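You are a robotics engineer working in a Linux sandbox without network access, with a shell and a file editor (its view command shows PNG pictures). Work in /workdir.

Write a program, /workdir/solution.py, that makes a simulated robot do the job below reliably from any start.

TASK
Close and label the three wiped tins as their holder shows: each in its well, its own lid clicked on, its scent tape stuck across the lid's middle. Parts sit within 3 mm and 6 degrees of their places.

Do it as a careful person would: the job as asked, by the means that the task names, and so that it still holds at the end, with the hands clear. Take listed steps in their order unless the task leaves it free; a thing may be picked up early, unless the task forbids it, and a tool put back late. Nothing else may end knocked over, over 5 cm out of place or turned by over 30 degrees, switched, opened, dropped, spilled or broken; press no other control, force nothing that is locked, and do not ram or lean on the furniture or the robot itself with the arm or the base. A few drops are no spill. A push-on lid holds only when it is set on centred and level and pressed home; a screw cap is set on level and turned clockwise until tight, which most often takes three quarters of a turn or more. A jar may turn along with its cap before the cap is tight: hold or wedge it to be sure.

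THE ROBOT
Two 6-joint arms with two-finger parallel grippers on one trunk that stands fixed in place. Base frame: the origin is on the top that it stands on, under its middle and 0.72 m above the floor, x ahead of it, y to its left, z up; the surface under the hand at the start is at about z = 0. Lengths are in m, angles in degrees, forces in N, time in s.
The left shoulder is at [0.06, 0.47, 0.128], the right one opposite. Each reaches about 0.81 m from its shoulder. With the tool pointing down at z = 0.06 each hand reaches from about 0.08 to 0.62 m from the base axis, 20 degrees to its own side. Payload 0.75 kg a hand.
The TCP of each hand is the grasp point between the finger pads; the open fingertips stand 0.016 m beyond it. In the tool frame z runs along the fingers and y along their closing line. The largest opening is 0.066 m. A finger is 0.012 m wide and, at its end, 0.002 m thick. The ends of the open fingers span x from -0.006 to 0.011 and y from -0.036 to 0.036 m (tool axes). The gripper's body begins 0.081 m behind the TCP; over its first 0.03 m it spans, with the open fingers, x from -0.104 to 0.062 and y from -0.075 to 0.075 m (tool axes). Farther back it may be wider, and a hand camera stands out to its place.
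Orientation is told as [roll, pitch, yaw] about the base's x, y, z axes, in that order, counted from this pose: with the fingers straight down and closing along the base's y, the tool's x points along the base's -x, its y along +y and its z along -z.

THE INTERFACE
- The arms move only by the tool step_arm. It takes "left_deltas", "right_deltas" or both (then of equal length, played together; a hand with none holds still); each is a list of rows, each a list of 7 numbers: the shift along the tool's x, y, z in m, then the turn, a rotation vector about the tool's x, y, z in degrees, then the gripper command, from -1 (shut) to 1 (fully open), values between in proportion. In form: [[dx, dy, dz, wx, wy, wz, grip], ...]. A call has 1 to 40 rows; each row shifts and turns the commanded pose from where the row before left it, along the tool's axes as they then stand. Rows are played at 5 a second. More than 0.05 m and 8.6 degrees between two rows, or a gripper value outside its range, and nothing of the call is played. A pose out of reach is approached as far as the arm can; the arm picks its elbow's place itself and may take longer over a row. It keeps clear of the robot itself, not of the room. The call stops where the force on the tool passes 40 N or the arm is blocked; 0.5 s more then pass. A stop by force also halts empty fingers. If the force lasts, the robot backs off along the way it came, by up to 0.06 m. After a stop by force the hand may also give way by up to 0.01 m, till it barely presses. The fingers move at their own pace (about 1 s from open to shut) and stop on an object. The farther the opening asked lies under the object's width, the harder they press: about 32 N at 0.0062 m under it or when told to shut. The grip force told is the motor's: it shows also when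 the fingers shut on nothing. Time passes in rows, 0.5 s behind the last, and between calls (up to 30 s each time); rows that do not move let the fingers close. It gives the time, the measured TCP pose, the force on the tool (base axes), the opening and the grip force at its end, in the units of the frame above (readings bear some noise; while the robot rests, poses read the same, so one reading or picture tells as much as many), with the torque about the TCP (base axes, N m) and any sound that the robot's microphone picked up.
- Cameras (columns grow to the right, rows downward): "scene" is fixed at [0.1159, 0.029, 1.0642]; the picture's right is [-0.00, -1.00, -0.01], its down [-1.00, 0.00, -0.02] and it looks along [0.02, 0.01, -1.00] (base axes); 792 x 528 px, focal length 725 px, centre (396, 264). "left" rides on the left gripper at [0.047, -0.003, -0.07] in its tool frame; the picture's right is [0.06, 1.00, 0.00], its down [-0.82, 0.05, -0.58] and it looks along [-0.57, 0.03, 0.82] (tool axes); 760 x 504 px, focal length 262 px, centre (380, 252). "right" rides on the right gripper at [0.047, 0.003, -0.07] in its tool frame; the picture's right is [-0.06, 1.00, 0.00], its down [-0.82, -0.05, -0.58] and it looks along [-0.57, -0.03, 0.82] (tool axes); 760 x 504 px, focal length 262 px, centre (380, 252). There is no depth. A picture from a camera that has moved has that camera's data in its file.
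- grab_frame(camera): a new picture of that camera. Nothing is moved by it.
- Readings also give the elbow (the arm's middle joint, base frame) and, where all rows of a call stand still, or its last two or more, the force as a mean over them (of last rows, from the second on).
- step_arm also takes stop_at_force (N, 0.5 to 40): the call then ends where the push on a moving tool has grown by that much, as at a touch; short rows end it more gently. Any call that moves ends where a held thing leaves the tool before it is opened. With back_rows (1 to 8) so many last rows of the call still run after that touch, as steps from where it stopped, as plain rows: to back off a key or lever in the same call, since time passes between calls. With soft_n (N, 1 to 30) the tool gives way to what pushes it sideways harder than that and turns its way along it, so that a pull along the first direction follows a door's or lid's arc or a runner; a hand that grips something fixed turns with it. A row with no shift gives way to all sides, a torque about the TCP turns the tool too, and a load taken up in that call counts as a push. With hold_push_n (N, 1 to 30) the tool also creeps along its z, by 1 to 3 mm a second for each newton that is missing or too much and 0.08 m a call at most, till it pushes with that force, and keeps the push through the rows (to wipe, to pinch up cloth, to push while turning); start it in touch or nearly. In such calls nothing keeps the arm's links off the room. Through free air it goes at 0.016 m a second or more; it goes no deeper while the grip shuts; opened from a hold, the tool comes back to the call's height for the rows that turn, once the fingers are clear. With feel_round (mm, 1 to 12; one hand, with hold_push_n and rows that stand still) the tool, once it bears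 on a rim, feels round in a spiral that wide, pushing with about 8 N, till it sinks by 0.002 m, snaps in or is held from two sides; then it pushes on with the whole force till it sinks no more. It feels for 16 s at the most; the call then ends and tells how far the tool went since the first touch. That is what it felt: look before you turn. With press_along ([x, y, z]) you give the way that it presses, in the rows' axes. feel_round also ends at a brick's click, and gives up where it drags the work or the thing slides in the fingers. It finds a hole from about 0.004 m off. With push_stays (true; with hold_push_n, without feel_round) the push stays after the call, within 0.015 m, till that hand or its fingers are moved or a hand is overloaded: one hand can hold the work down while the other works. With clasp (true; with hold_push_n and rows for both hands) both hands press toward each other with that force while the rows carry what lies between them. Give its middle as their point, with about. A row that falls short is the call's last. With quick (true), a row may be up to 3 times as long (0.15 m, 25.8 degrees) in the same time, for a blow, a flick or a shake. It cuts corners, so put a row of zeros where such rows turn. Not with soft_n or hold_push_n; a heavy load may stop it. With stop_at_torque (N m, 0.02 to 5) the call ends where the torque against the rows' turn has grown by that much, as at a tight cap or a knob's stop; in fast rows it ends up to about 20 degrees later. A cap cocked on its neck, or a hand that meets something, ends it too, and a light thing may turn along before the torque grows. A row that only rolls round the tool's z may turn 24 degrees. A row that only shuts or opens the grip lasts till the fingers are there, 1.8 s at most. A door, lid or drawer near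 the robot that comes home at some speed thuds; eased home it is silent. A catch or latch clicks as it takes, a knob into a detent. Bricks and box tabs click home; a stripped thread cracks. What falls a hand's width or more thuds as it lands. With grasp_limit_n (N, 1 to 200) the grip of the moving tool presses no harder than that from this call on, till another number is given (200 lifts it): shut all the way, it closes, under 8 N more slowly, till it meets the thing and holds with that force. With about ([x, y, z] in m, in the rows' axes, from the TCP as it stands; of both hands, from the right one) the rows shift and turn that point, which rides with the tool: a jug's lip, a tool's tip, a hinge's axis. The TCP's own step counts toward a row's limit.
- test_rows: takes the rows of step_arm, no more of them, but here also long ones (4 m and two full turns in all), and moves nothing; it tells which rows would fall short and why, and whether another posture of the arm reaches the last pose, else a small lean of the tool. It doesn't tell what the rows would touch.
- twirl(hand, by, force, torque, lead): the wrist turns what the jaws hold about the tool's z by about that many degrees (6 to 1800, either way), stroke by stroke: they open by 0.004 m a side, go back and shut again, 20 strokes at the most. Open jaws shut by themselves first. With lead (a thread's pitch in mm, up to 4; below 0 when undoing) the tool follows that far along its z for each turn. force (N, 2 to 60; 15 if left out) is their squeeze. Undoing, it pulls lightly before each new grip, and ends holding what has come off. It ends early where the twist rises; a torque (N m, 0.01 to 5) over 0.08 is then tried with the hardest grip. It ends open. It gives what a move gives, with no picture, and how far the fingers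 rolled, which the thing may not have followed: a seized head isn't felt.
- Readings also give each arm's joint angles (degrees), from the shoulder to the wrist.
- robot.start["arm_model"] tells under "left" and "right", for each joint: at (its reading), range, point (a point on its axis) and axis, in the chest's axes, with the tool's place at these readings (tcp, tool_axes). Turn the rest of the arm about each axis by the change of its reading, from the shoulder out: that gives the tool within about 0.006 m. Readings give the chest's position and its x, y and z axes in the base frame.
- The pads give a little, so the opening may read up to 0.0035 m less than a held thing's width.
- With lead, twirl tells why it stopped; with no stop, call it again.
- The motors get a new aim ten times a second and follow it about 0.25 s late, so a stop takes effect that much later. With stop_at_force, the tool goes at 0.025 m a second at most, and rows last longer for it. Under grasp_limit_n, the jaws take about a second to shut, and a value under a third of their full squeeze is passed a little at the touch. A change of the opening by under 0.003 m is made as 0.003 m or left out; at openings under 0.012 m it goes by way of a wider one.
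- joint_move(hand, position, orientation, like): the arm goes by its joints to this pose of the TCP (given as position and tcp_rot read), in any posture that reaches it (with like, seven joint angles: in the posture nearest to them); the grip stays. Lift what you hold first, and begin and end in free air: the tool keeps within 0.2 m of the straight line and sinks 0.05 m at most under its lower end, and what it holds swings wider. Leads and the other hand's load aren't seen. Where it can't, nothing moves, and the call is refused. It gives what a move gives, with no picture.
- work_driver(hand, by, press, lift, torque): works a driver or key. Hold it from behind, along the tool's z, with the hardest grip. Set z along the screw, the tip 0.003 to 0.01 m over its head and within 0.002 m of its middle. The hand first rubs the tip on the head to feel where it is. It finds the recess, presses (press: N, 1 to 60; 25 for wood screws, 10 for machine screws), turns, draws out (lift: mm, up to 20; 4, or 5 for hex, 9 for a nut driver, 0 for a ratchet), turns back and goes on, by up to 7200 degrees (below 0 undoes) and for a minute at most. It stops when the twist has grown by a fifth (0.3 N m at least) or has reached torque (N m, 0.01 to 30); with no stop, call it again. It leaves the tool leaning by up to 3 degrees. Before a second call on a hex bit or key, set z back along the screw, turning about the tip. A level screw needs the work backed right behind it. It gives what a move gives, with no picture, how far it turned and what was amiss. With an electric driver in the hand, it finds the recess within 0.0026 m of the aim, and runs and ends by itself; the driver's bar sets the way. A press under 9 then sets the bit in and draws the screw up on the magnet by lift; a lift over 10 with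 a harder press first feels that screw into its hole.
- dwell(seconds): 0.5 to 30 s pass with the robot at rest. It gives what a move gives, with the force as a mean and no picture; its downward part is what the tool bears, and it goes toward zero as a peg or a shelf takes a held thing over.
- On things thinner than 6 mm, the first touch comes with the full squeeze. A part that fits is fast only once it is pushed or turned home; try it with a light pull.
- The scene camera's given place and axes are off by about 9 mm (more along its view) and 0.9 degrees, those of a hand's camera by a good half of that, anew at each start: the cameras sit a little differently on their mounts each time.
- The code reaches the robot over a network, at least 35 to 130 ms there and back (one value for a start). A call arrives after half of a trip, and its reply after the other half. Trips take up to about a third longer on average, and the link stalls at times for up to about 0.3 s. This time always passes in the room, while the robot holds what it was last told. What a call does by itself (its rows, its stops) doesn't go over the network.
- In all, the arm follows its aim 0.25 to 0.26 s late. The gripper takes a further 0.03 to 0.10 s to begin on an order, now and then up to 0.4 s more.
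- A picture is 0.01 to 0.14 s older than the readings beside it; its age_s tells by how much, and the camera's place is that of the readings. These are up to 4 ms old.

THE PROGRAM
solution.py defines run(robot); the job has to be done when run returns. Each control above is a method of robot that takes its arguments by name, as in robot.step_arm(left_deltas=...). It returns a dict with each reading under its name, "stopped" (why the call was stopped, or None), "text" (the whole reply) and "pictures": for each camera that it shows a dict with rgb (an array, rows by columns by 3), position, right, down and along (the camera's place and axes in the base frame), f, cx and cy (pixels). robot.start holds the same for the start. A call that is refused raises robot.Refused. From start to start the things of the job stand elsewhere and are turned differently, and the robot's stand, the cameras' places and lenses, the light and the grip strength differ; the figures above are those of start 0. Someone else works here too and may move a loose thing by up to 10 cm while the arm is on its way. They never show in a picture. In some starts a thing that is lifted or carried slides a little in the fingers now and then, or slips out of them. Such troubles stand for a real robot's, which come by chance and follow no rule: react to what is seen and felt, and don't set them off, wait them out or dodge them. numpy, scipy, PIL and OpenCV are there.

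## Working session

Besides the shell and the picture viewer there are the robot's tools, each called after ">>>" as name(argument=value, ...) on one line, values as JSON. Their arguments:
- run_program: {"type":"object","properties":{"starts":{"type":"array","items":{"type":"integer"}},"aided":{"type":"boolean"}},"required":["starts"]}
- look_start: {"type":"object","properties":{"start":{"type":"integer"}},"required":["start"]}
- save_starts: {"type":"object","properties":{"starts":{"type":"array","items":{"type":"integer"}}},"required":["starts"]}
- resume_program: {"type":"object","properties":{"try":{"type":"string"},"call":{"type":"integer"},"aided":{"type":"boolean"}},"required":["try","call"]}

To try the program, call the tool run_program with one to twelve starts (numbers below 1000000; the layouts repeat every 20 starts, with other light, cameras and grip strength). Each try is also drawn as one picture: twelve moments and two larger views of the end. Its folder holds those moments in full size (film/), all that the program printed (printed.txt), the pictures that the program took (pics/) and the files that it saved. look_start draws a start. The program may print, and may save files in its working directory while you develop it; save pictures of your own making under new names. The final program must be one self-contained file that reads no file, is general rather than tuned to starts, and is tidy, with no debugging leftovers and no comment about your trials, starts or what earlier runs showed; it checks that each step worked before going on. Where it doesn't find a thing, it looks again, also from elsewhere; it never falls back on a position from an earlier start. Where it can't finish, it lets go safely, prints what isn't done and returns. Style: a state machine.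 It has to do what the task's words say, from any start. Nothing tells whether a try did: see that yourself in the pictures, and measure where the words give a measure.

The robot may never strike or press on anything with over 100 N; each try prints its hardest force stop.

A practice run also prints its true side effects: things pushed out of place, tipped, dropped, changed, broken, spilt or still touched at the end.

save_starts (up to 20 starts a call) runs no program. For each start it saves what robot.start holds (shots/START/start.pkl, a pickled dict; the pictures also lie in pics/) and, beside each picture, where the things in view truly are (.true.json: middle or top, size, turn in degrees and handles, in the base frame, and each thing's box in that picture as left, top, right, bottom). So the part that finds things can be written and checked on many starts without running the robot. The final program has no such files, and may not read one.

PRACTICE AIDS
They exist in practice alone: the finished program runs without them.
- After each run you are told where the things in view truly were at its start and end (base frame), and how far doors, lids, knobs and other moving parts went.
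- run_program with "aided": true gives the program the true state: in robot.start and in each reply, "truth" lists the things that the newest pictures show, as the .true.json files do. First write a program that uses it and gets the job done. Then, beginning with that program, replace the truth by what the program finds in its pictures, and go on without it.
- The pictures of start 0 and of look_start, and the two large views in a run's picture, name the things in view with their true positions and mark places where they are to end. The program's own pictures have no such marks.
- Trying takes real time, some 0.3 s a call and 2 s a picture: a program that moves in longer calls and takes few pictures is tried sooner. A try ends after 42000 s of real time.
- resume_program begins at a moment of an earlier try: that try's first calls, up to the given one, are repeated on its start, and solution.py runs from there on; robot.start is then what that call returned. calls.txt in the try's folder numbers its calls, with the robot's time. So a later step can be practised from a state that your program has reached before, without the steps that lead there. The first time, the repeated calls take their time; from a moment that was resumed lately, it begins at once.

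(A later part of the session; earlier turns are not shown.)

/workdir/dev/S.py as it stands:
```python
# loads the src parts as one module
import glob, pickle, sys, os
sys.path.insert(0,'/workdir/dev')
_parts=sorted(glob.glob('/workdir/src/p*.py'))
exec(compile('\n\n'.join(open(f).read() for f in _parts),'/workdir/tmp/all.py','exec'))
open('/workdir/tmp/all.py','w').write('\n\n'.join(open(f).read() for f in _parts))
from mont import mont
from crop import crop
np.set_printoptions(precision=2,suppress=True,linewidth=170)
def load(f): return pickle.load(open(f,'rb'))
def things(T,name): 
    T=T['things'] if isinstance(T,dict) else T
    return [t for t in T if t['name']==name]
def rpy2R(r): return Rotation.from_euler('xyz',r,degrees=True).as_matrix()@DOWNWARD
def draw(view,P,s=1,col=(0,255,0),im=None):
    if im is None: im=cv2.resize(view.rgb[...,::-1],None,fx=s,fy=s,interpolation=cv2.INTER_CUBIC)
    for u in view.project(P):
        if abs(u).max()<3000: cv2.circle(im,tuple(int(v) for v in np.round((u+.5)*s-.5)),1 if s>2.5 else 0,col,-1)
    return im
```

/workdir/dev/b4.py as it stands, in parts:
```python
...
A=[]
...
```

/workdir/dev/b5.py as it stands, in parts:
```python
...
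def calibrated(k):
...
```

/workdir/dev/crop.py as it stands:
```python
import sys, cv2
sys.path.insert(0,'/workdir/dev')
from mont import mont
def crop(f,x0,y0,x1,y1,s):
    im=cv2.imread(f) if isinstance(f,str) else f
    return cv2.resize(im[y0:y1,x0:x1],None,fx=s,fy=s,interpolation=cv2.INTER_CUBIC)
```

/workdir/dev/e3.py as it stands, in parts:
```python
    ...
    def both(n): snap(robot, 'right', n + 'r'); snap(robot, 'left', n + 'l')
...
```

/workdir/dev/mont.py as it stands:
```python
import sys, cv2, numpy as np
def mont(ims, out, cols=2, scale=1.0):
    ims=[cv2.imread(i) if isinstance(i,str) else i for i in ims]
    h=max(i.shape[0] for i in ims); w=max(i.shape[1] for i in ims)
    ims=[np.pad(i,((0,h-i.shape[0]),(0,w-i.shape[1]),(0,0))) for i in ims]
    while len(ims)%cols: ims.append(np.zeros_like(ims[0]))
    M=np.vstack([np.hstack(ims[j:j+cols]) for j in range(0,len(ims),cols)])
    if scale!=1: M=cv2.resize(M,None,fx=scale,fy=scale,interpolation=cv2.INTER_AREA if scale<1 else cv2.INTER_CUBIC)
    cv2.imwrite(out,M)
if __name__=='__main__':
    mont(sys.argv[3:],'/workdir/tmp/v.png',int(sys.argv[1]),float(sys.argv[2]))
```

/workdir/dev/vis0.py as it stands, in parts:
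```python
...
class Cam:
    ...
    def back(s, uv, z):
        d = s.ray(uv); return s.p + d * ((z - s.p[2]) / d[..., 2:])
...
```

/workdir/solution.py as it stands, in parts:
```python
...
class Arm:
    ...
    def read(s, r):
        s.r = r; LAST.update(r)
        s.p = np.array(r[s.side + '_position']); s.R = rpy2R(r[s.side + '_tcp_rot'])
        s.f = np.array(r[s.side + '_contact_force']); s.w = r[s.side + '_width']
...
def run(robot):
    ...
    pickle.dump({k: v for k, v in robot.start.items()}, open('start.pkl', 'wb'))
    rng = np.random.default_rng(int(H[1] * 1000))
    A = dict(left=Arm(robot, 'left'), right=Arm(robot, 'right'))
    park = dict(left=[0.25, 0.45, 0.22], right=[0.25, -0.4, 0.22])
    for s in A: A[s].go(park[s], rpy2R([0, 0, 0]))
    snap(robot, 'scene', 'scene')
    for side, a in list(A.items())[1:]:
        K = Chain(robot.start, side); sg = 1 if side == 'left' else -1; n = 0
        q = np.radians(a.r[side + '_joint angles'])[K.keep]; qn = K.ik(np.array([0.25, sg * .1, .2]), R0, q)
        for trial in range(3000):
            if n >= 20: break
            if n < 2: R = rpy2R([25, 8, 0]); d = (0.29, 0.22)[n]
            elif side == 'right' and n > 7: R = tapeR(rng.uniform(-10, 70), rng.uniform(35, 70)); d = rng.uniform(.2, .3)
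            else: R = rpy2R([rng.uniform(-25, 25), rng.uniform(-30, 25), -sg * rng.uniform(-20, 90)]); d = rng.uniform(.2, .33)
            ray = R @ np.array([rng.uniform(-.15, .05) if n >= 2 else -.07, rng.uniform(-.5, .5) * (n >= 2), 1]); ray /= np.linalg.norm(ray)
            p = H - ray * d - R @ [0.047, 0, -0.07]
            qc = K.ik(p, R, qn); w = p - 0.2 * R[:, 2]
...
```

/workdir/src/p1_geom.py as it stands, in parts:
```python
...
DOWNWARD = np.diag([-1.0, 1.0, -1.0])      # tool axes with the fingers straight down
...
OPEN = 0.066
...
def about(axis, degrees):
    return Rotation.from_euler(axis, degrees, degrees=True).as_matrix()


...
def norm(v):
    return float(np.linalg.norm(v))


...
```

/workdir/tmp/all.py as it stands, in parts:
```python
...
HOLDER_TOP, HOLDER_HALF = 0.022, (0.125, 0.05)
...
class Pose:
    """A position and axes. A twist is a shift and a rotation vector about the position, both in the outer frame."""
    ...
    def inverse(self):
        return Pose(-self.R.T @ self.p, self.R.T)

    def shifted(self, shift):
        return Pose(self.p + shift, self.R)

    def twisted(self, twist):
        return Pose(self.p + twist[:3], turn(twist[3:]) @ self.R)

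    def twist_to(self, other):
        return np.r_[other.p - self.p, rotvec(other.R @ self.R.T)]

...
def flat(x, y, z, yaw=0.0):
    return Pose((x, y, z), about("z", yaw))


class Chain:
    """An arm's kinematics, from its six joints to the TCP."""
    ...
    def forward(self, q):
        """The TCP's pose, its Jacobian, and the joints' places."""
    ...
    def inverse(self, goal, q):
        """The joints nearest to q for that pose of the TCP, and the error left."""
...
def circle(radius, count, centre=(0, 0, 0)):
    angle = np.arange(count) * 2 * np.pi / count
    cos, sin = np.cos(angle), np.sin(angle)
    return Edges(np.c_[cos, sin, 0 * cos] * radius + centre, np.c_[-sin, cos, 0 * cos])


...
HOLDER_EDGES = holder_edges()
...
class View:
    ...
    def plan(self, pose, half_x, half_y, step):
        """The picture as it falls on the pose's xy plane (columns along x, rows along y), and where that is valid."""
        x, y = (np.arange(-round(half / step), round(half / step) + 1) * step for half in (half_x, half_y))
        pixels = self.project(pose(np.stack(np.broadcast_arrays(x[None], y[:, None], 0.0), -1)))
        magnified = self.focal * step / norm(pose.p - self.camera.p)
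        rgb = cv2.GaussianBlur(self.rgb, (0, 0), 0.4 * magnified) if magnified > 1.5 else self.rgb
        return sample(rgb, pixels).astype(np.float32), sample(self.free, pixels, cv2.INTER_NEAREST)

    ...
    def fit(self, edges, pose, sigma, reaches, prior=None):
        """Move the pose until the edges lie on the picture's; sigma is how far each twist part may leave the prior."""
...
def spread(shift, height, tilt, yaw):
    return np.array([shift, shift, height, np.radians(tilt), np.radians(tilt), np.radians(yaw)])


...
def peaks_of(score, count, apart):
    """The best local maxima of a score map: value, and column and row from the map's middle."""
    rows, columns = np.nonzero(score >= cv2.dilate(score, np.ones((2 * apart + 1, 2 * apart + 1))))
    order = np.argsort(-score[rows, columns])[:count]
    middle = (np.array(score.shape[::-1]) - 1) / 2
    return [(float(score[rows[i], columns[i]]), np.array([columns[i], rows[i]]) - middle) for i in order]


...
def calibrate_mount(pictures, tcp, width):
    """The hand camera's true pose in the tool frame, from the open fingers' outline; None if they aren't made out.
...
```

View /workdir/tmp/v.png

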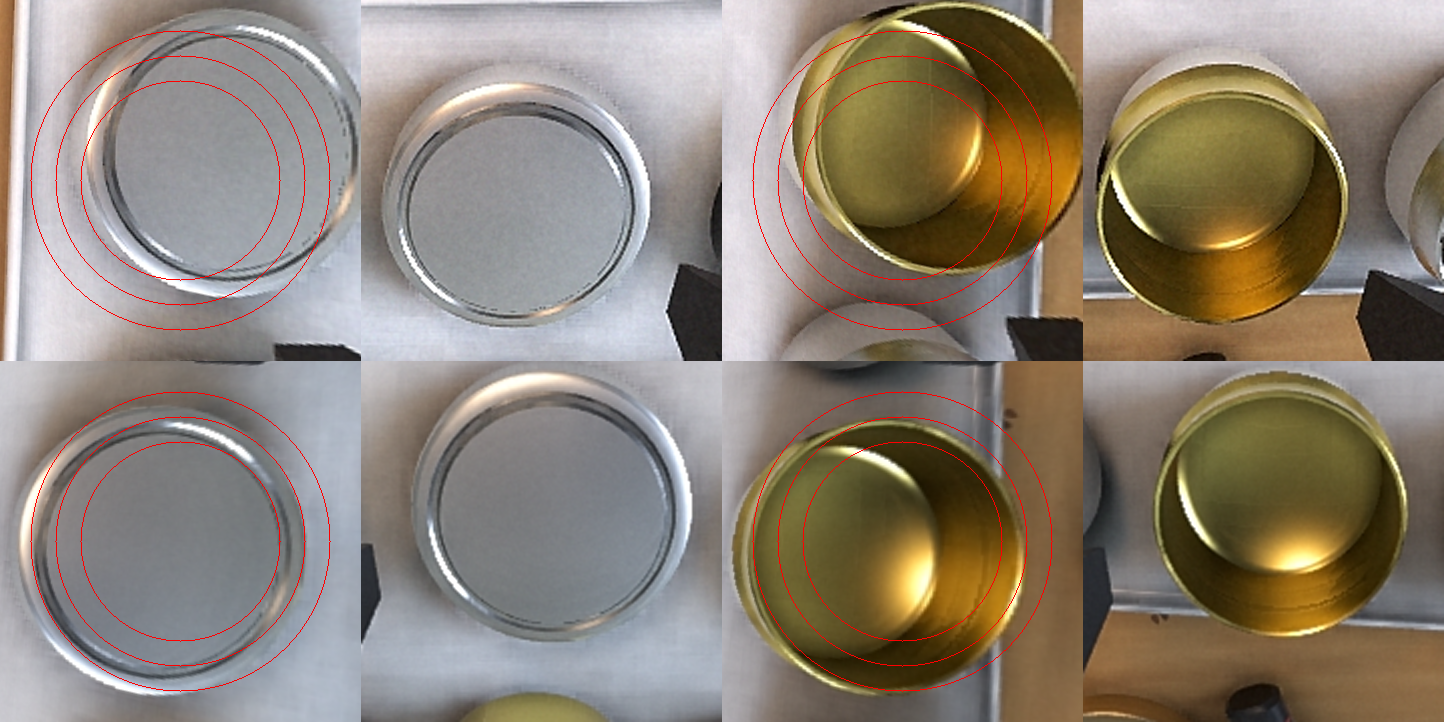

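```bash
cd /workdir && cat > dev/b6.py <<'EOF'
from S import *
from b5 import calibrated,U
from scipy.optimize import least_squares
def ring_score(view,pose,radii,reach,step=.001):
    rgb,valid=view.plan(pose,reach+.032,reach+.032,step)
    g=cv2.GaussianBlur(np.sqrt(rgb+4),(0,0),.7); gx,gy=cv2.Sobel(g,-1,1,0)/8,cv2.Sobel(g,-1,0,1)/8
    a,b=(gx*gx-gy*gy).sum(2),2*(gx*gy).sum(2); m=(gx*gx+gy*gy).sum(2)+.02; valid=cv2.erode(valid,np.ones((3,3))).astype(np.float32)
    n=int(.032/step); x,y=np.meshgrid(*[np.arange(-n,n+1)*step]*2); r=np.hypot(x,y); t=np.arctan2(y,x)
    k=np.exp(-.5*((r-np.mean(radii))/(1.0*step))**2); k=(k/k.sum()).astype(np.float32)
    f=lambda i,k: cv2.filter2D(i,-1,k.astype(np.float32),borderType=cv2.BORDER_CONSTANT)
    s=(f(a/m*valid,k*np.cos(2*t))+f(b/m*valid,k*np.sin(2*t)))/np.sqrt(np.maximum(f(valid,k),.3))
    return [(v,pose.shifted(np.r_[p*step,0])) for v,p in peaks_of(s[n:-n,n:-n],3,5)]
if __name__=='__main__':
  for k in (0,3):
    D=calibrated(k); ims=[]
    for n,d in D.items():
        if n[0]!='t': continue
        v=d['v']; out=[]
        for name,z,rad in (('push lid',.016,(.0235,.0252)),('wiped tin',.042,(.0257,.0265))):
          for t in sorted(things(d['truth'],name),key=lambda t:t['centre'][1]):
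            P=flat(*t['centre'][:2],z); sc,g=ring_score(v,P,rad,.02)[0]
            E=circle(rad[0],90)+circle(rad[1],90)
            f=v.fit(E,g,spread(.01,.006,1,1),(3,2,1.5))
            if f.visible>130: out.append(f'{name[-3:]} {sc:.2f} q{f.quality:.2f} {(f.pose.p-P.p)*1e3}')
        print(n,' | '.join(out))
EOF
python3 dev/b6.py
```

```text
13 2.0983366258287544 [ 2.82  0.16  0.22 -2.52 -4.39  2.49] [ 1.16  0.43 -1.4   0.14 -0.33 -0.02]
t00 tin 0.90 q0.64 [ 6.37 -8.42  3.63] | tin 0.78 q0.63 [ 8.65 -9.64  1.37] | tin 0.72 q0.59 [ 11.33 -10.17   1.07]
t01 tin 0.93 q0.60 [ 6.21 -7.48  3.6 ] | tin 0.83 q0.58 [ 8.59 -8.92  1.68] | tin 0.72 q0.54 [11.27 -9.73  1.48]
t02 tin 0.84 q0.62 [ 8.93 -8.6   1.83] | tin 0.68 q0.55 [11.31 -9.28  1.19]
t03 lid 0.66 q0.56 [ 5.82 -5.47  0.42] | lid 0.79 q0.64 [ 7.4  -5.44  2.44] | lid 0.83 q0.49 [10.97 -4.26  0.53] | tin 0.85 q0.65 [ 9.92 -8.   -0.71]
t04 lid 0.74 q0.57 [ 7.27 -4.89  2.35] | lid 0.77 q0.51 [11.95 -2.74 -0.2 ] | tin 0.85 q0.64 [10.9  -7.43 -0.22]
t05 lid 0.64 q0.48 [ 6.95 -5.85  3.38] | lid 0.79 q0.47 [13.47 -5.71  1.62] | tin 0.83 q0.63 [12.48 -9.34 -0.43]
t06 lid 0.77 q0.50 [ 8.94 -3.25  1.72] | lid 0.76 q0.55 [13.47 -7.53  2.2 ] | tin 0.89 q0.68 [ 6.08 -6.79  1.53]
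t07 lid 0.72 q0.50 [ 5.99 -6.31  2.42] | lid 0.71 q0.58 [ 8.27 -6.34  1.76] | lid 0.79 q0.60 [10.99 -6.    1.35] | tin 0.82 q0.59 [ 9.72 -9.1   1.88]
13 1.3541299707865515 [-0.14 -0.02 -0.11 -1.47  1.79  2.31] [ 0.17 -0.49  0.32 -0.39  0.15 -0.02]
t00 lid 0.68 q0.57 [-4.04  3.74  4.04] | lid 0.81 q0.48 [-3.91  4.62  1.5 ] | tin 0.92 q0.62 [-3.67  3.85  4.46] | tin 0.82 q0.60 [-4.    3.06  1.27] | tin 0.74 q0.57 [-4.66  2.88  1.87]
t01 tin 0.92 q0.60 [-3.72  4.08  4.2 ] | tin 0.83 q0.52 [-4.09  2.95  1.55] | tin 0.67 q0.51 [-4.83  2.3   2.38]
t02 tin 0.84 q0.58 [-3.37  3.26  1.1 ]
t03 lid 0.71 q0.45 [-5.33  2.48  3.03] | lid 0.80 q0.59 [-3.62  2.38  0.76] | lid 0.72 q0.52 [-5.05  4.16  0.35] | tin 0.80 q0.60 [-3.78  2.39  1.18]
t04 lid 0.74 q0.67 [-4.18  1.94 -0.17] | tin 0.86 q0.59 [-4.    2.26  1.21]
t05 lid 0.59 q0.44 [-6.18  2.64  1.27] | lid 0.78 q0.41 [-3.35  3.85  1.3 ] | tin 0.73 q0.57 [-4.79  2.64  1.19]
t06 lid 0.76 q0.40 [-1.53  3.    1.89] | lid 0.72 q0.56 [-3.89  2.8   0.04] | lid 0.81 q0.48 [-5.53  4.11 -0.14] | tin 0.92 q0.59 [-4.22  2.06  2.51]
t07 lid 0.75 q0.54 [-4.79  4.14  0.08] | lid 0.77 q0.61 [-2.73  1.02  3.63] | lid 0.82 q0.50 [-5.97  3.98  1.46] | tin 0.84 q0.53 [-3.55  3.45  0.47]
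```

```bash
cd /workdir && cat > dev/b7.py <<'EOF'
from S import *
from b5 import calibrated,U
from b6 import ring_score
from scipy.optimize import least_squares
for k in (0,3):
    D=calibrated(k); st=load(f'shots/{k}/start.pkl'); K=Chain(st['arm_model']['left'],np.array(st['chest position']))
    T=D['t03']['truth']; lids=sorted(things(T,'push lid'),key=lambda t:t['centre'][1]); tins=sorted(things(T,'wiped tin'),key=lambda t:t['centre'][1])
    C=np.array([np.r_[t['centre'][:2],.016] for t in lids]+[np.r_[t['centre'][:2],.042] for t in tins]); c0=C.mean(0)
    L=[]; prof={i:[] for i in range(6)}
    for n,d in D.items():
        if n[0]!='t': continue
        v=d['v']; E=None
        for i,c in enumerate(C):
            for r in ((.0235,.0252) if i<3 else (.0257,.0265)):
                e=circle(r,90,c-c0); E=e if E is None else E+e
        g=ring_score(v,Pose(C[4]),(.026,),.02)[0][1].p-C[4]
        f=v.fit(E,Pose(c0+g),spread(.01,.01,3,3),(8,5,3,2,1.5))
        cam=Pose(c0)@f.pose.inverse()@v.camera
        mount=calibrate_mount([x['pic'] for x in D.values()],d['T'],d['read']['left_width']) if not L else mount
        true=cam@mount.inverse(); q=K.inverse(true,d['q'])[0]
        print(n,round(f.quality,2),f.visible,'tcp err',d['T'].twist_to(true)*U,'dq',np.degrees(q-d['q']),'q',np.degrees(d['q']).round(0)); L.append(1)
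    for n in ('h01','h02','h03','h05'): 
        d=D[n]; true=d['v'].camera@mount.inverse(); print(n,'tcp err',d['T'].twist_to(true)*U,'q',np.degrees(d['q']).round(0))
EOF
python3 dev/b7.py
```

```text
13 2.0983366258287544 [ 2.82  0.16  0.22 -2.52 -4.39  2.49] [ 1.16  0.43 -1.4   0.14 -0.33 -0.02]Traceback (most recent call last):
  File "/workdir/dev/b7.py", line 20, in <module>
    true=cam@mount.inverse(); q=K.inverse(true,d['q'])[0]
             ^^^^^^^^^^^^^
AttributeError: 'NoneType' object has no attribute 'inverse'
```

```bash
cd /workdir && sed -i "s/for x in D.values()\],d\['T'\]/for x in D.values()],D['t07']['T']/" dev/b7.py && python3 dev/b7.py
```

```text
13 2.0983366258287544 [ 2.82  0.16  0.22 -2.52 -4.39  2.49] [ 1.16  0.43 -1.4   0.14 -0.33 -0.02]
t00 0.63 862 tcp err [ 3.82 -2.36 -0.34  1.52 -4.27  1.29] dq [ 2.31 -1.48  1.51 -2.95 -3.49  4.01] q [ 18. -16. 112.   0.  84.  18.]
t01 0.59 678 tcp err [ 2.19 -1.96 -0.71  1.26 -4.45  0.52] dq [ 2.03 -1.92  2.22 -2.87 -4.11  3.6 ] q [ 16. -10. 120.   0.  70.  16.]
t02 0.57 556 tcp err [ 1.93 -2.53 -0.83  1.   -3.27  0.  ] dq [ 1.71 -1.18  1.57 -2.36 -3.19  2.93] q [ 16.  -6. 125.   0.  60.  16.]
t03 0.64 832 tcp err [-0.67 -3.45 -0.28  0.76 -5.66  0.02] dq [ 3.79 -3.25  2.89 -3.81 -4.37  5.83] q [ 22. -19. 140.   0.  60.  22.]
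t04 0.63 762 tcp err [-0.47 -4.08 -0.66  0.38 -5.38 -0.17] dq [ 3.53 -2.91  2.88 -3.59 -4.62  5.58] q [ 22. -16. 143.   0.  53.  22.]
t05 0.6 691 tcp err [-0.07  2.56 -0.05  2.65 -4.87  0.28] dq [ 2.24 -3.57  2.86 -3.63 -3.95  4.51] q [  2. -21. 144.   0.  58.   1.]
t06 0.67 705 tcp err [-1.82 -9.1  -0.9  -0.87 -5.07 -0.09] dq [ 4.08 -1.85  2.17 -3.53 -4.6   6.01] q [ 39. -12. 135.   0.  57.  39.]
t07 0.6 845 tcp err [-0.56  0.33 -5.55  2.12 -5.08  0.44] dq [ 1.88 -2.67  3.23 -2.54 -5.15  3.16] q [ 14.  -1. 114.   5.  85.  13.]
h01 tcp err [ -5.18 -18.87  -0.26  -2.42  -4.42  -0.88] q [58. 16. 85. -0. 79. 58.]
h02 tcp err [ -1.1  -17.52  -0.48  -1.99  -4.64  -1.13] q [ 52.   7. 100.  -0.  75.  52.]
h03 tcp err [ -8.66 -19.85  -0.54  -2.66  -4.33  -0.63] q [61. 28. 67. -0. 85. 62.]
h05 tcp err [ -5.67 -18.86  -0.21  -2.48  -4.32  -1.26] q [58. 18. 91. -0. 70. 58.]
13 1.3541299707865515 [-0.14 -0.02 -0.11 -1.47  1.79  2.31] [ 0.17 -0.49  0.32 -0.39  0.15 -0.02]
t00 0.59 965 tcp err [ 1.31  2.33 -2.03  3.13  0.75  2.1 ] dq [ 1.24  1.55 -0.86 -2.29  1.58  3.55] q [ 30. -22. 117.   0.  84.  30.]
t01 0.58 716 tcp err [ 2.74  4.43 -2.18  2.23  1.66  1.55] dq [-0.21  1.91 -1.3  -1.28  1.9   1.75] q [ 28. -17. 126.   0.  70.  28.]
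t02 0.55 523 tcp err [ 2.15  3.41 -1.7   2.36  1.68  1.41] dq [ 0.12  1.94 -1.55 -1.5   2.2   2.26] q [ 27. -12. 132.   0.  59.  28.]
t03 0.59 810 tcp err [ 1.9   4.34 -1.28  2.72  0.39  1.44] dq [ 0.55  1.46 -0.78 -2.09  1.38  3.  ] q [ 39. -25. 144.   0.  60.  39.]
t04 0.59 749 tcp err [ 2.39  4.03 -1.21  2.63  0.74  1.49] dq [ 0.25  1.74 -1.08 -1.93  1.61  2.86] q [ 39. -22. 147.   0.  53.  39.]
t05 0.57 663 tcp err [ 0.5   2.91 -0.38  2.2   1.63  1.73] dq [ 0.95  1.88 -1.05 -1.81  1.38  3.56] q [ 17. -32. 151.   1.  60.  16.]
t06 0.62 782 tcp err [ 3.78  4.77 -1.98  2.92 -0.1   1.52] dq [ 0.11  1.5  -0.96 -2.13  1.77  2.76] q [ 53. -13. 136.   0.  57.  53.]
t07 0.56 829 tcp err [ 1.3   4.81 -0.25  2.21  1.26  0.97] dq [-0.19  1.14 -0.87 -1.23  1.57  1.57] q [ 23.  -7. 121.   8.  84.  21.]
h01 tcp err [ 3.5   7.22  0.43  2.44 -0.59  2.32] q [68. 22. 75. -0. 82. 68.]
h02 tcp err [ 2.82  7.27  0.56  2.5  -0.49  2.13] q [65. 11. 93. -0. 76. 65.]
h03 tcp err [ 3.98  7.21  0.5   2.42 -0.71  2.57] q [71. 38. 50. -0. 92. 71.]
h05 tcp err [ 3.41  7.08  0.43  2.44 -0.56  2.1 ] q [68. 24. 81. -0. 74. 68.]
```

```bash
cd /workdir && cat > dev/b8.py <<'EOF'
from S import *
from b5 import calibrated,U
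from b6 import ring_score
out={}
for k in (0,3):
    D=calibrated(k); st=load(f'shots/{k}/start.pkl'); K=Chain(st['arm_model']['left'],np.array(st['chest position']))
    T=D['t03']['truth']; lids=sorted(things(T,'push lid'),key=lambda t:t['centre'][1]); tins=sorted(things(T,'wiped tin'),key=lambda t:t['centre'][1])
    C=np.array([np.r_[t['centre'][:2],.016] for t in lids]+[np.r_[t['centre'][:2],.042] for t in tins]); c0=C.mean(0)
    h=things(D['h00']['truth'],'tin holder')[0]; H0=flat(*h['centre'][:2],HOLDER_TOP,h['yaw'])
    mount=calibrate_mount([x['pic'] for x in D.values()],D['t07']['T'],D['t07']['read']['left_width']); L=[]
    for n,d in D.items():
        v=d['v']; E=None
        if n[0]=='t':
            for i,c in enumerate(C):
                for r in ((.0235,.0252) if i<3 else (.0257,.0265)):
                    e=circle(r,90,c-c0); E=e if E is None else E+e
            g=ring_score(v,Pose(C[4]),(.026,),.02)[0][1].p-C[4]
            f=v.fit(E,Pose(c0+g),spread(.01,.01,3,3),(8,5,3,2,1.5)); P=Pose(c0)
        else: f=v.fit(HOLDER_EDGES,H0,spread(.01,.01,3,3),(8,5,3,2,1.5)); P=H0
        if f.quality>.5: L.append(dict(n=n,q=d['q'],rel=vars(mount@v.camera.inverse()@f.pose),info=f.information,P=vars(P)))
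    out[k]=L
F=load('tmp/fits.pkl')['008_start20']; K=Chain(load('shots/0/start.pkl')['arm_model']['left'],np.array(load('shots/0/start.pkl')['chest position']))
for l in F['L']:
    T=Pose(*l['tcp']); out[0].append(dict(n='hx',q=K.inverse(T,l['q'][K.used])[0],rel=vars(T.inverse()@Pose(*l['fit'])),info=l['info'],P=vars(Pose(*F['H']))))
pickle.dump(out,open('tmp/both.pkl','wb'))
EOF
cat > dev/b9.py <<'EOF'
from S import *
from scipy.optimize import least_squares
U=np.array([1e3,1e3,1e3,57.3,57.3,57.3]); out=load('tmp/both.pkl')
for k,L in out.items():
    st=load(f'shots/{k}/start.pkl'); K=Chain(st['arm_model']['left'],np.array(st['chest position'])); qm=np.mean([l['q'] for l in L],0)
    for l in L: l['W']=np.linalg.cholesky(np.linalg.inv(np.linalg.inv(l['info'])+np.diag((.2/U)**2))).T
    for name,use in [('off',(0,0,0)),('base',(1,0,0)),('gain',(0,1,0)),('base+gain',(1,1,0)),('cart',(0,0,1))]:
        def res(x,raw=False):
            o=[]
            for l in L:
                T=K.forward(l['q']+x[:6]+use[1]*x[24:30]*(l['q']-qm))[0]@Pose().twisted(x[6:12])
                T=Pose((.06,.47,0)).twisted(use[0]*x[18:24])@Pose((-.06,-.47,0))@T
                T=T.shifted(use[2]*np.r_[x[30:34].reshape(2,2)@(T.p[:2]-[.26,.2])+x[34:36],0])
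                j=12 if l['n'][0]=='h' else 15; P=Pose(**l['P']).twisted(np.r_[x[j:j+2],0,0,0,x[j+2]])
                e=P.twist_to(T@Pose(**l['rel'])); o.append(e if raw else l['W']@e)
            if raw: return np.array(o)
            return np.r_[np.concatenate(o),x[:6]/.05,x[6:12]/([.001]*3+[.006]*3),x[12:18]/[.0004,.0004,.006,.0003,.0003,.002],x[18:24]/.02,x[24:30]/.05,x[30:]/.05]
        r=least_squares(res,np.zeros(36),x_scale=.01); x=r.x; e=res(x,True); t=np.array([l['n'][0]=='t' for l in L])
        print(k,name.ljust(10),'cost',round(r.cost),'rms h',np.sqrt((e[~t]**2).mean(0))*U,'t',np.sqrt((e[t]**2).mean(0))*U)
        print('      off',np.degrees(x[:6]),'base',x[18:24]*U if use[0] else '','gain%',x[24:30]*100 if use[1] else '',x[30:]*100 if use[2] else '')
EOF
python3 dev/b8.py >/dev/null && python3 dev/b9.py
```

```text
0 off        cost 1289 rms h [0.83 0.65 0.66 0.3  0.43 0.14] t [0.65 1.1  0.48 0.51 0.74 0.39]
      off [ 2.45  0.    0.47 -2.6  -4.5   2.7 ] base  gain%  
0 base       cost 194 rms h [0.28 0.34 0.35 0.3  0.31 0.11] t [0.37 0.19 0.43 0.32 0.83 0.15]
      off [ 0.89  0.07 -0.08 -2.62 -4.78  2.36] base [-16.84   0.98  -0.91   0.08  -0.17  -0.14] gain%  
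0 gain       cost 482 rms h [0.32 0.46 0.29 0.47 0.44 0.22] t [0.54 0.63 0.55 0.59 0.82 0.33]
      off [ 2.72 -1.11  1.36 -2.56 -4.13  2.45] base  gain% [ 3.01  2.67  0.45 -0.48  0.27  0.06] 
0 base+gain  cost 161 rms h [0.23 0.32 0.31 0.23 0.28 0.1 ] t [0.34 0.24 0.33 0.39 0.79 0.12]
      off [ 1.01  0.23 -0.16 -2.6  -4.45  2.35] base [-14.91   0.05   0.02  -0.04  -0.36  -0.16] gain% [ 0.73  0.31  0.23 -0.36 -0.12  0.  ] 
0 cart       cost 176 rms h [0.25 0.33 0.32 0.28 0.37 0.11] t [0.29 0.1  0.39 0.35 0.76 0.15]
      off [ 1.02  0.18 -0.11 -2.65 -4.67  2.33] base  gain%  [ 0.84  0.05  0.33  0.04 -1.67  0.02]
3 off        cost 186 rms h [0.33 0.35 0.44 0.34 0.5  0.03] t [0.31 0.4  0.54 0.45 0.47 0.14]
      off [-0.24 -0.27  0.08 -1.23  1.3   2.16] base  gain%  
3 base       cost 87 rms h [0.15 0.36 0.34 0.22 0.31 0.02] t [0.25 0.19 0.48 0.48 0.34 0.13]
      off [ 0.38  0.12  0.09 -1.31  1.7   2.41] base [ 6.42 -1.13 -1.39 -0.39 -0.1  -0.06] gain%  
3 gain       cost 125 rms h [0.15 0.33 0.5  0.41 0.34 0.04] t [0.24 0.31 0.32 0.36 0.37 0.16]
      off [-0.16  0.19 -0.46 -1.29  1.68  2.26] base  gain% [-0.86 -1.45 -0.49 -0.31 -0.86  0.03] 
3 base+gain  cost 77 rms h [0.13 0.33 0.42 0.24 0.23 0.02] t [0.22 0.16 0.39 0.42 0.32 0.13]
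      off [ 0.31  0.43 -0.1  -1.29  1.75  2.36] base [ 5.82 -0.95 -0.9  -0.48 -0.32 -0.05] gain% [ 0.04 -0.73 -0.27  0.02 -0.52  0.01] 
3 cart       cost 92 rms h [0.17 0.34 0.34 0.2  0.34 0.03] t [0.26 0.2  0.56 0.43 0.39 0.13]
      off [ 0.24 -0.38  0.38 -1.33  1.58  2.26] base  gain%  [ 0.4   0.53  0.22 -0.02  0.57 -0.19]
```

```bash
cd /workdir
cat > src/p3_arm.py <<'EOF'
# ---------------------------------------------------------------- what is believed

class Belief:
    """An extended Kalman filter over each arm's errors and each thing's place (x, y, z, yaw in degrees).

    An arm's errors are six joint offsets, a shift of its base, and a twist of its tool.
    """
    ARM_SIGMA = np.r_[np.radians([1.5, 0.4, 0.4, 3, 3, 3]), 0.01, 0.01, 0.002, [0.0007] * 3, np.radians([0.25] * 3)]
    ARM_DRIFT = np.r_[np.radians([0.03] * 6), [0.0001] * 3, [0.00002] * 3, np.radians([0.01] * 3)]

    def __init__(self):
        self.mean, self.covariance, self.index = np.zeros(0), np.zeros((0, 0)), {}

    def __getitem__(self, name):
        return self.mean[self.index[name]]

    def set(self, name, mean, sigma):
        if name not in self.index:
            self.index[name] = np.arange(len(mean)) + len(self.mean)
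            self.mean, self.covariance = np.pad(self.mean, (0, len(mean))), np.pad(self.covariance, (0, len(mean)))
        own = self.index[name]
        self.mean[own] = mean
        self.covariance[own, :] = self.covariance[:, own] = 0
        self.covariance[own, own] = np.square(sigma)

    def put(self, name, pose, shift, height, yaw=10.0):
        self.set(name, [*pose.p, pose.yaw], [shift, shift, height, yaw])

    def loosen(self, name, sigma):
        self.covariance[self.index[name], self.index[name]] += np.square(sigma)

    def pose(self, name):
        return flat(*self[name])

    def update(self, arm, name, seen, information):
        """Take in that the arm's camera sees the thing at this pose; give how surprising that was, in sigmas."""
        own = np.r_[self.index[arm.side], self.index[name]]
        camera = arm.pose @ arm.mount

        def miss(state):
            return (camera @ (arm.true_pose(arm.q, state[:-4]) @ arm.mount).inverse() @ flat(*state[-4:])).twist_to(seen)

        mean = self.mean
        for _ in range(3):
            error = miss(mean[own])
            H = np.array([error - miss(mean[own] + step) for step in 1e-6 * np.eye(len(own))]).T / 1e-6
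            error = error + H @ (mean - self.mean)[own]
            cross = self.covariance[:, own] @ H.T
            weight = np.linalg.solve(np.eye(6) + information @ H @ cross[own], information)
            mean = self.mean + cross @ weight @ error
        covariance = self.covariance - cross @ weight @ cross.T
        return float(np.sqrt(max(error @ weight @ error, 0))), mean, (covariance + covariance.T) / 2


# ---------------------------------------------------------------- an arm

class Arm:
    """Moves a hand to true poses. It plans in the joints, and leads each joint by what its friction and load hold back."""

    def __init__(self, robot, side, belief):
        self.robot, self.side, self.belief = robot, side, belief
        self.chain = Chain(robot.start["arm_model"][side], np.array(robot.start["chest position"]))
        belief.set(side, np.zeros(len(Belief.ARM_SIGMA)), Belief.ARM_SIGMA)
        self.mount, self.opening, self.trim = None, OPEN, np.zeros((2, 6))
        self.take(robot.start)
        self.aim, self.anchored = self.q + self.lead(self.q, 0), False

    def take(self, reply):
        """Keep the readings of a reply."""
        self.reply = reply
        self.read = Pose(reply[self.side + "_position"], about("xyz", reply[self.side + "_tcp_rot"]) @ DOWNWARD)
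        self.q = self.chain.inverse(self.read, np.radians(reply[self.side + "_joint angles"])[self.chain.used])[0]
        self.width = reply[self.side + "_width"]

    def true_pose(self, q, errors):
        return self.chain.forward(q + errors[:6])[0].shifted(errors[6:9]) @ Pose().twisted(errors[9:])

    @property
    def pose(self):
        return self.true_pose(self.q, self.belief[self.side])

    def joints_for(self, goal, near):
        """The joint readings at which the TCP truly has that pose; None if it is out of reach."""
        errors = self.belief[self.side]
        q, miss = self.chain.inverse((goal @ Pose().twisted(errors[9:]).inverse()).shifted(-errors[6:9]), near + errors[:6])
        q = q - errors[:6]
        margin = np.radians([2, 2, 8, 2, 2, 2])
        return q if miss < 1e-4 and np.all((q > self.chain.limits[0] + margin) & (q < self.chain.limits[1] - margin)) else None

    def lead(self, q, way):
        """How far a command must lie beyond the joints; way is +1 or -1 for those that move, 0 for those that rest."""
        tcp, J, points = self.chain.forward(q)
        lever = np.cross(J[3:, 1], points[4] - points[1] + 0.3 * (tcp.p - points[4]))[2]
        sag = np.radians([0, 0.17 + 3.2 * lever, -0.38, 0, -0.05, 0]) + self.trim[0]
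        friction = np.radians([0.17, 0.07 + 2.22 * abs(lever), 0.36, 0.15, 0.2, 0.19]) + self.trim[1]
        return sag + friction * way

    def rows_to(self, aims):
        """The rows of step_arm that take the command through these joints."""
        rows, here = [], self.chain.forward(self.aim)[0]
        for aim in aims:
            there = self.chain.forward(aim)[0]
            twist = here.twist_to(there)
            count = int(max(norm(twist[:3]) / 0.049, np.degrees(norm(twist[3:])) / 8.4)) + 1
            for _ in range(count):
                local = np.r_[twist[:3] @ here.R, np.degrees(twist[3:] @ here.R)] / count
                rows.append([*map(float, local), 2 * self.opening / OPEN - 1])
                here = here.twisted(twist / count)
        return rows

    def play(self, aims, **options):
        """Send the command through these joints; tell whether it got through."""
        rows = self.rows_to(aims)
        for first in range(0, len(rows), 40):
            self.take(self.robot.step_arm(**{self.side + "_deltas": rows[first:first + 40]}, **options))
            if self.reply["stopped"] or "hold_push_n" in options:
                self.aim, self.anchored = self.q + self.lead(self.q, 0), False
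                return not self.reply["stopped"]
        self.aim = aims[-1]
        return True

    def path(self, goals, pace):
        """The joints along straight lines through the goals, pace metres apart."""
        joints, here = [self.q], self.pose
        for goal in goals:
            twist = here.twist_to(goal)
            count = int(max(norm(twist[:3]), 0.3 * norm(twist[3:])) / pace) + 1
            for step in range(1, count + 1):
                joints.append(self.joints_for(here.twisted(twist * step / count), joints[-1]))
                if joints[-1] is None:
                    raise Trouble(f"the {self.side} hand can't reach {np.round(goal.p, 3)}")
            here = goal
        return joints[1:]

    def move(self, *goals, pace=0.03, **options):
        """Go along straight lines through the goals; tell whether nothing stopped the arm."""
        aims, at, way = [], self.q, np.zeros(6)
        for q in self.path(goals, pace):
            moving = abs(q - at) > np.radians(0.06)
            way, at = np.where(moving, np.sign(q - at), way), np.where(moving, q, at)
            aims.append(q + self.lead(q, way))
        self.wanted, self.way = q, way
        return self.play(aims + aims[-1:], **options)

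    def anchor(self):
        """In free air, make the command known again after the robot has changed it."""
        aim = self.q + self.lead(self.q, 0)
        goal = self.chain.forward(aim)[0]
        angles = Rotation.from_matrix(goal.R @ DOWNWARD).as_euler("xyz", degrees=True)
        try:
            self.take(self.robot.joint_move(hand=self.side, position=goal.p.tolist(), orientation=angles.tolist(),
                                            like=self.reply[self.side + "_joint angles"]))
            self.aim, self.anchored = aim, not self.reply["stopped"]
        except self.robot.Refused:
            self.anchored = False
EOF
cat >> src/p1_geom.py <<'EOF'


class Trouble(Exception):
    """A step didn't work; the message says how."""
EOF
cat > dev/build.sh <<'EOF'
#!/bin/sh
# build.sh [experiment files...]
cd /workdir
python3 - "$@" <<'PY'
import glob,sys
open('solution.py','w').write('\n\n'.join(open(f).read() for f in sorted(glob.glob('src/p*.py'))+sys.argv[1:]))
PY
python3 -m py_compile solution.py
EOF
chmod +x dev/build.sh
cat > dev/e6.py <<'EOF'
import pickle
np.set_printoptions(precision=2,suppress=True,linewidth=170)
def run(robot):
    B=Belief(); A=Arm(robot,'left',B); A.anchor(); rng=np.random.default_rng(1); log=[]
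    for p in ([.26,.1,.14],[.25,.39,.14]):
        G=Pose(p,DOWNWARD); A.move(G)
        for j in range(3): A.play([A.aim]); print('rest',np.degrees(A.aim-A.q))
        for step in (0.002,0.03):
            for i in range(10):
                A.play([A.aim+np.radians(step)]*2); print('tiny',step,np.degrees(A.aim-A.q))
        for k in range(8):
            G=Pose(p+rng.uniform(-.03,.03,3),DOWNWARD)
            for i in range(5):
                A.move(G); log.append((k,i,A.wanted,A.way,A.aim,A.q))
                print(k,i,(A.pose.p-G.p)*1e3,np.degrees(A.q-A.wanted),A.way)
    pickle.dump(log,open('log.pkl','wb'))
EOF
dev/build.sh dev/e6.py
```

```text
(no output)
```

>>> run_program(starts=[0])

```text
start 0: the program ran to its end; ended at 130 s after 129 calls; force stops 0; side effects: none; picture: runs/010_start0/film.png
truly, at the start (base frame, m): tin holder middle [0.263, 0.105, 0.011], turned -88.0 degrees; wiped tin middle [0.339, 0.393, 0.023], turned -86.0 degrees; scent tape middle [0.253, -0.18, 0.07], turned 5.0 degrees; wiped tin middle [0.344, 0.317, 0.023], turned -86.0 degrees; scent tape middle [0.249, -0.084, 0.07], turned -2.0 degrees; wiped tin middle [0.334, 0.469, 0.023], turned -86.0 degrees; scent tape middle [0.251, -0.132, 0.07], turned 3.0 degrees; push lid middle [0.264, 0.312, 0.01], turned -86.0 degrees; push lid middle [0.254, 0.464, 0.01], turned -86.0 degrees; push lid middle [0.259, 0.388, 0.01], turned -86.0 degrees; tape block middle [0.278, -0.131, 0.035], turned -88.0 degrees; paper tissue middle [0.415, -0.087, 0.0], its own corners [[0.343, -0.074, 0.0], [0.397, -0.158, 0.0], [0.487, -0.101, 0.0], [0.433, -0.017, 0.0]], 100% lying open; crumpled tissue middle [0.355, 0.224, 0.009], its own corners [[0.328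, 0.26, 0.006], [0.334, 0.197, 0.0], [0.382, 0.194, 0.0], [0.376, 0.249, 0.001]], 61% lying open; scale light button middle [0.462, 0.033, 0.024], slid to -0.0 (shut 0.0, open 0.001); lighter middle [0.444, 0.268, 0.006], turned -60.0 degrees; scale tare button middle [0.46, 0.05, 0.024], slid to -0.0 (shut 0.0, open 0.001)
truly, at the end (base frame, m): tin holder middle [0.263, 0.105, 0.011], turned -88.0 degrees; wiped tin middle [0.339, 0.393, 0.023], turned -86.0 degrees; scent tape middle [0.253, -0.18, 0.07], turned 5.0 degrees; wiped tin middle [0.344, 0.317, 0.023], turned -86.0 degrees; scent tape middle [0.249, -0.084, 0.07], turned -2.0 degrees; wiped tin middle [0.334, 0.469, 0.023], turned -86.0 degrees; scent tape middle [0.251, -0.132, 0.07], turned 3.0 degrees; push lid middle [0.264, 0.312, 0.01], turned -86.0 degrees; push lid middle [0.254, 0.464, 0.01], turned -86.0 degrees; push lid middle [0.259, 0.388, 0.01], turned -86.0 degrees; enamel tray middle [0.299, 0.39, 0.005], turned -86.0 degrees; tape block middle [0.278, -0.131, 0.035], turned -88.0 degrees; paper tissue middle [0.415, -0.087, 0.0], its own corners [[0.343, -0.074, 0.0], [0.397, -0.158, 0.0], [0.487, -0.101, 0.0], [0.433, -0.017, 0.0]], 100% lying open; crumpled tissue middle [0.355, 0.224, 0.009], its own corners [[0.328, 0.26, 0.006], [0.334, 0.197, 0.0], [0.382, 0.194, 0.0], [0.376, 0.249, 0.001]], 61% lying open; probe thermometer middle [0.501, 0.43, 0.009], turned 22.0 degrees; scale light button middle [0.462, 0.033, 0.024], slid to -0.0 (shut 0.0, open 0.001)
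truly, parts that move: scale light button slides from 0 (shut) to 1 (open) mm: -0 at the start, -0 to -0 on the way, -0 at the end; scale tare button slides from 0 (shut) to 1 (open) mm: -0 at the start, -0 to -0 on the way, -0 at the end; scale power button slides from 0 (shut) to 1 (open) mm: -0 at the start, -0 to -0 on the way, -0 at the end
0.3 ] [-1.  1.  1.  1. -1. -1.]
2 1 [ 1.34 -0.35  0.89] [ 0.13  0.07 -0.23 -0.24 -0.06  0.19] [ 1.  1.  1. -1. -1.  1.]
2 2 [0.64 0.55 0.59] [-0.33 -0.1  -0.04  0.13 -0.04 -0.46] [-1. -1.  1.  1.  0. -1.]
2 3 [0.74 0.55 0.89] [-0.3  -0.16 -0.05  0.09 -0.05 -0.32] [ 1.  1.  0. -1.  0.  1.]
2 4 [0.74 0.55 0.89] [-0.3  -0.16 -0.05  0.09 -0.05 -0.32] [ 1.  1.  0. -1.  0.  1.]
3 0 [-0.1   1.12 -0.64] [-0.24 -0.14  0.23 -0.03 -0.18 -0.33] [-1. -1. -1. -1.  1. -1.]
3 1 [ 0.3  -0.08 -0.14] [ 0.02  0.    0.03 -0.03 -0.12  0.03] [ 1.  1. -1.  0.  1.  1.]
3 2 [-0.7  -0.08 -0.24] [ 0.14 -0.03  0.07 -0.06  0.09  0.15] [0. 0. 0. 0. 1. 0.]
3 3 [0.1  0.22 0.36] [-0.06 -0.01 -0.06 -0.    0.07 -0.16] [-1.  0. -1.  1. -1. -1.]
3 4 [ 0.8   0.02 -0.34] [-0.1   0.01  0.06  0.03 -0.29 -0.21] [ 1.  0.  1.  0. -1.  1.]
4 0 [ 2.32 -0.12  0.74] [-0.29  0.09 -0.2   0.01 -0.34 -0.3 ] [ 1. -1.  1.  0. -1.  1.]
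4 1 [ 1.32 -0.22 -0.06] [-0.03 -0.02  0.03 -0.09 -0.41 -0.01] [ 1. -1.  1.  0.  1.  1.]
4 2 [ 1.32 -0.32 -0.06] [ 0.   -0.01  0.02 -0.09 -0.41  0.02] [0. 0. 0. 1. 1. 0.]
4 3 [ 1.32 -0.32 -0.06] [ 0.   -0.01  0.02 -0.09 -0.41  0.02] [0. 0. 0. 1. 1. 0.]
4 4 [ 1.32 -0.32 -0.06] [ 0.   -0.01  0.02 -0.09 -0.41  0.02] [0. 0. 0. 1. 1. 0.]
5 0 [ 0.86 -0.18 -0.66] [-0.11  0.11  0.06  0.05 -0.3  -0.12] [-1. -1. -1.  1.  1. -1.]
5 1 [ 0.36  0.22 -0.06] [-0.17 -0.05  0.04  0.05 -0.12 -0.18] [ 1. -1. -1.  0.  1.  1.]
5 2 [0.16 0.52 0.04] [-0.13 -0.08  0.04 -0.04 -0.05 -0.12] [1. 0. 0. 0. 1. 1.]
5 3 [0.06 0.52 0.04] [-0.12 -0.1   0.06 -0.04 -0.04 -0.11] [1. 1. 0. 0. 0. 1.]
5 4 [0.06 0.52 0.04] [-0.12 -0.1   0.06 -0.04 -0.04 -0.11] [1. 1. 0. 0. 0. 1.]
6 0 [ 1.52  0.89 -0.99] [-0.35  0.02  0.18 -0.04 -0.51 -0.34] [ 1.  1. -1.  0. -1.  1.]
6 1 [ 1.22  0.99 -0.59] [-0.3   0.04  0.09 -0.09 -0.31 -0.28] [ 1.  0. -1.  0.  1.  1.]
6 2 [ 1.22  0.89 -0.29] [-0.27  0.03  0.03 -0.09 -0.25 -0.25] [ 1.  0. -1.  1.  1.  1.]
6 3 [ 1.02  0.39 -0.29] [-0.34  0.04  0.03  0.14 -0.24 -0.37] [1. 0. 0. 1. 1. 1.]
6 4 [ 1.02  0.39 -0.29] [-0.34  0.04  0.03  0.14 -0.24 -0.37] [ 1.  0.  0. -1.  1.  1.]
7 0 [ 1.73 -0.35  0.82] [ 0.03  0.28 -0.36 -0.13  0.02  0.06] [-1. -1.  1. -1. -1. -1.]
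7 1 [0.33 0.35 0.42] [ 0.   -0.02 -0.07 -0.13  0.03  0.03] [ 0. -1.  1.  1.  0. -1.]
7 2 [ 0.13 -0.45  0.32] [ 0.1   0.05 -0.1   0.    0.05  0.1 ] [0. 0. 1. 1. 0. 0.]
7 3 [ 0.23  0.45 -0.28] [-0.14  0.02  0.04 -0.   -0.06 -0.24] [-1.  0.  1.  0.  0. -1.]
7 4 [ 0.03  0.65 -0.28] [-0.17 -0.03  0.08 -0.   -0.05 -0.27] [1. 0. 0. 0. 1. 1.]
```

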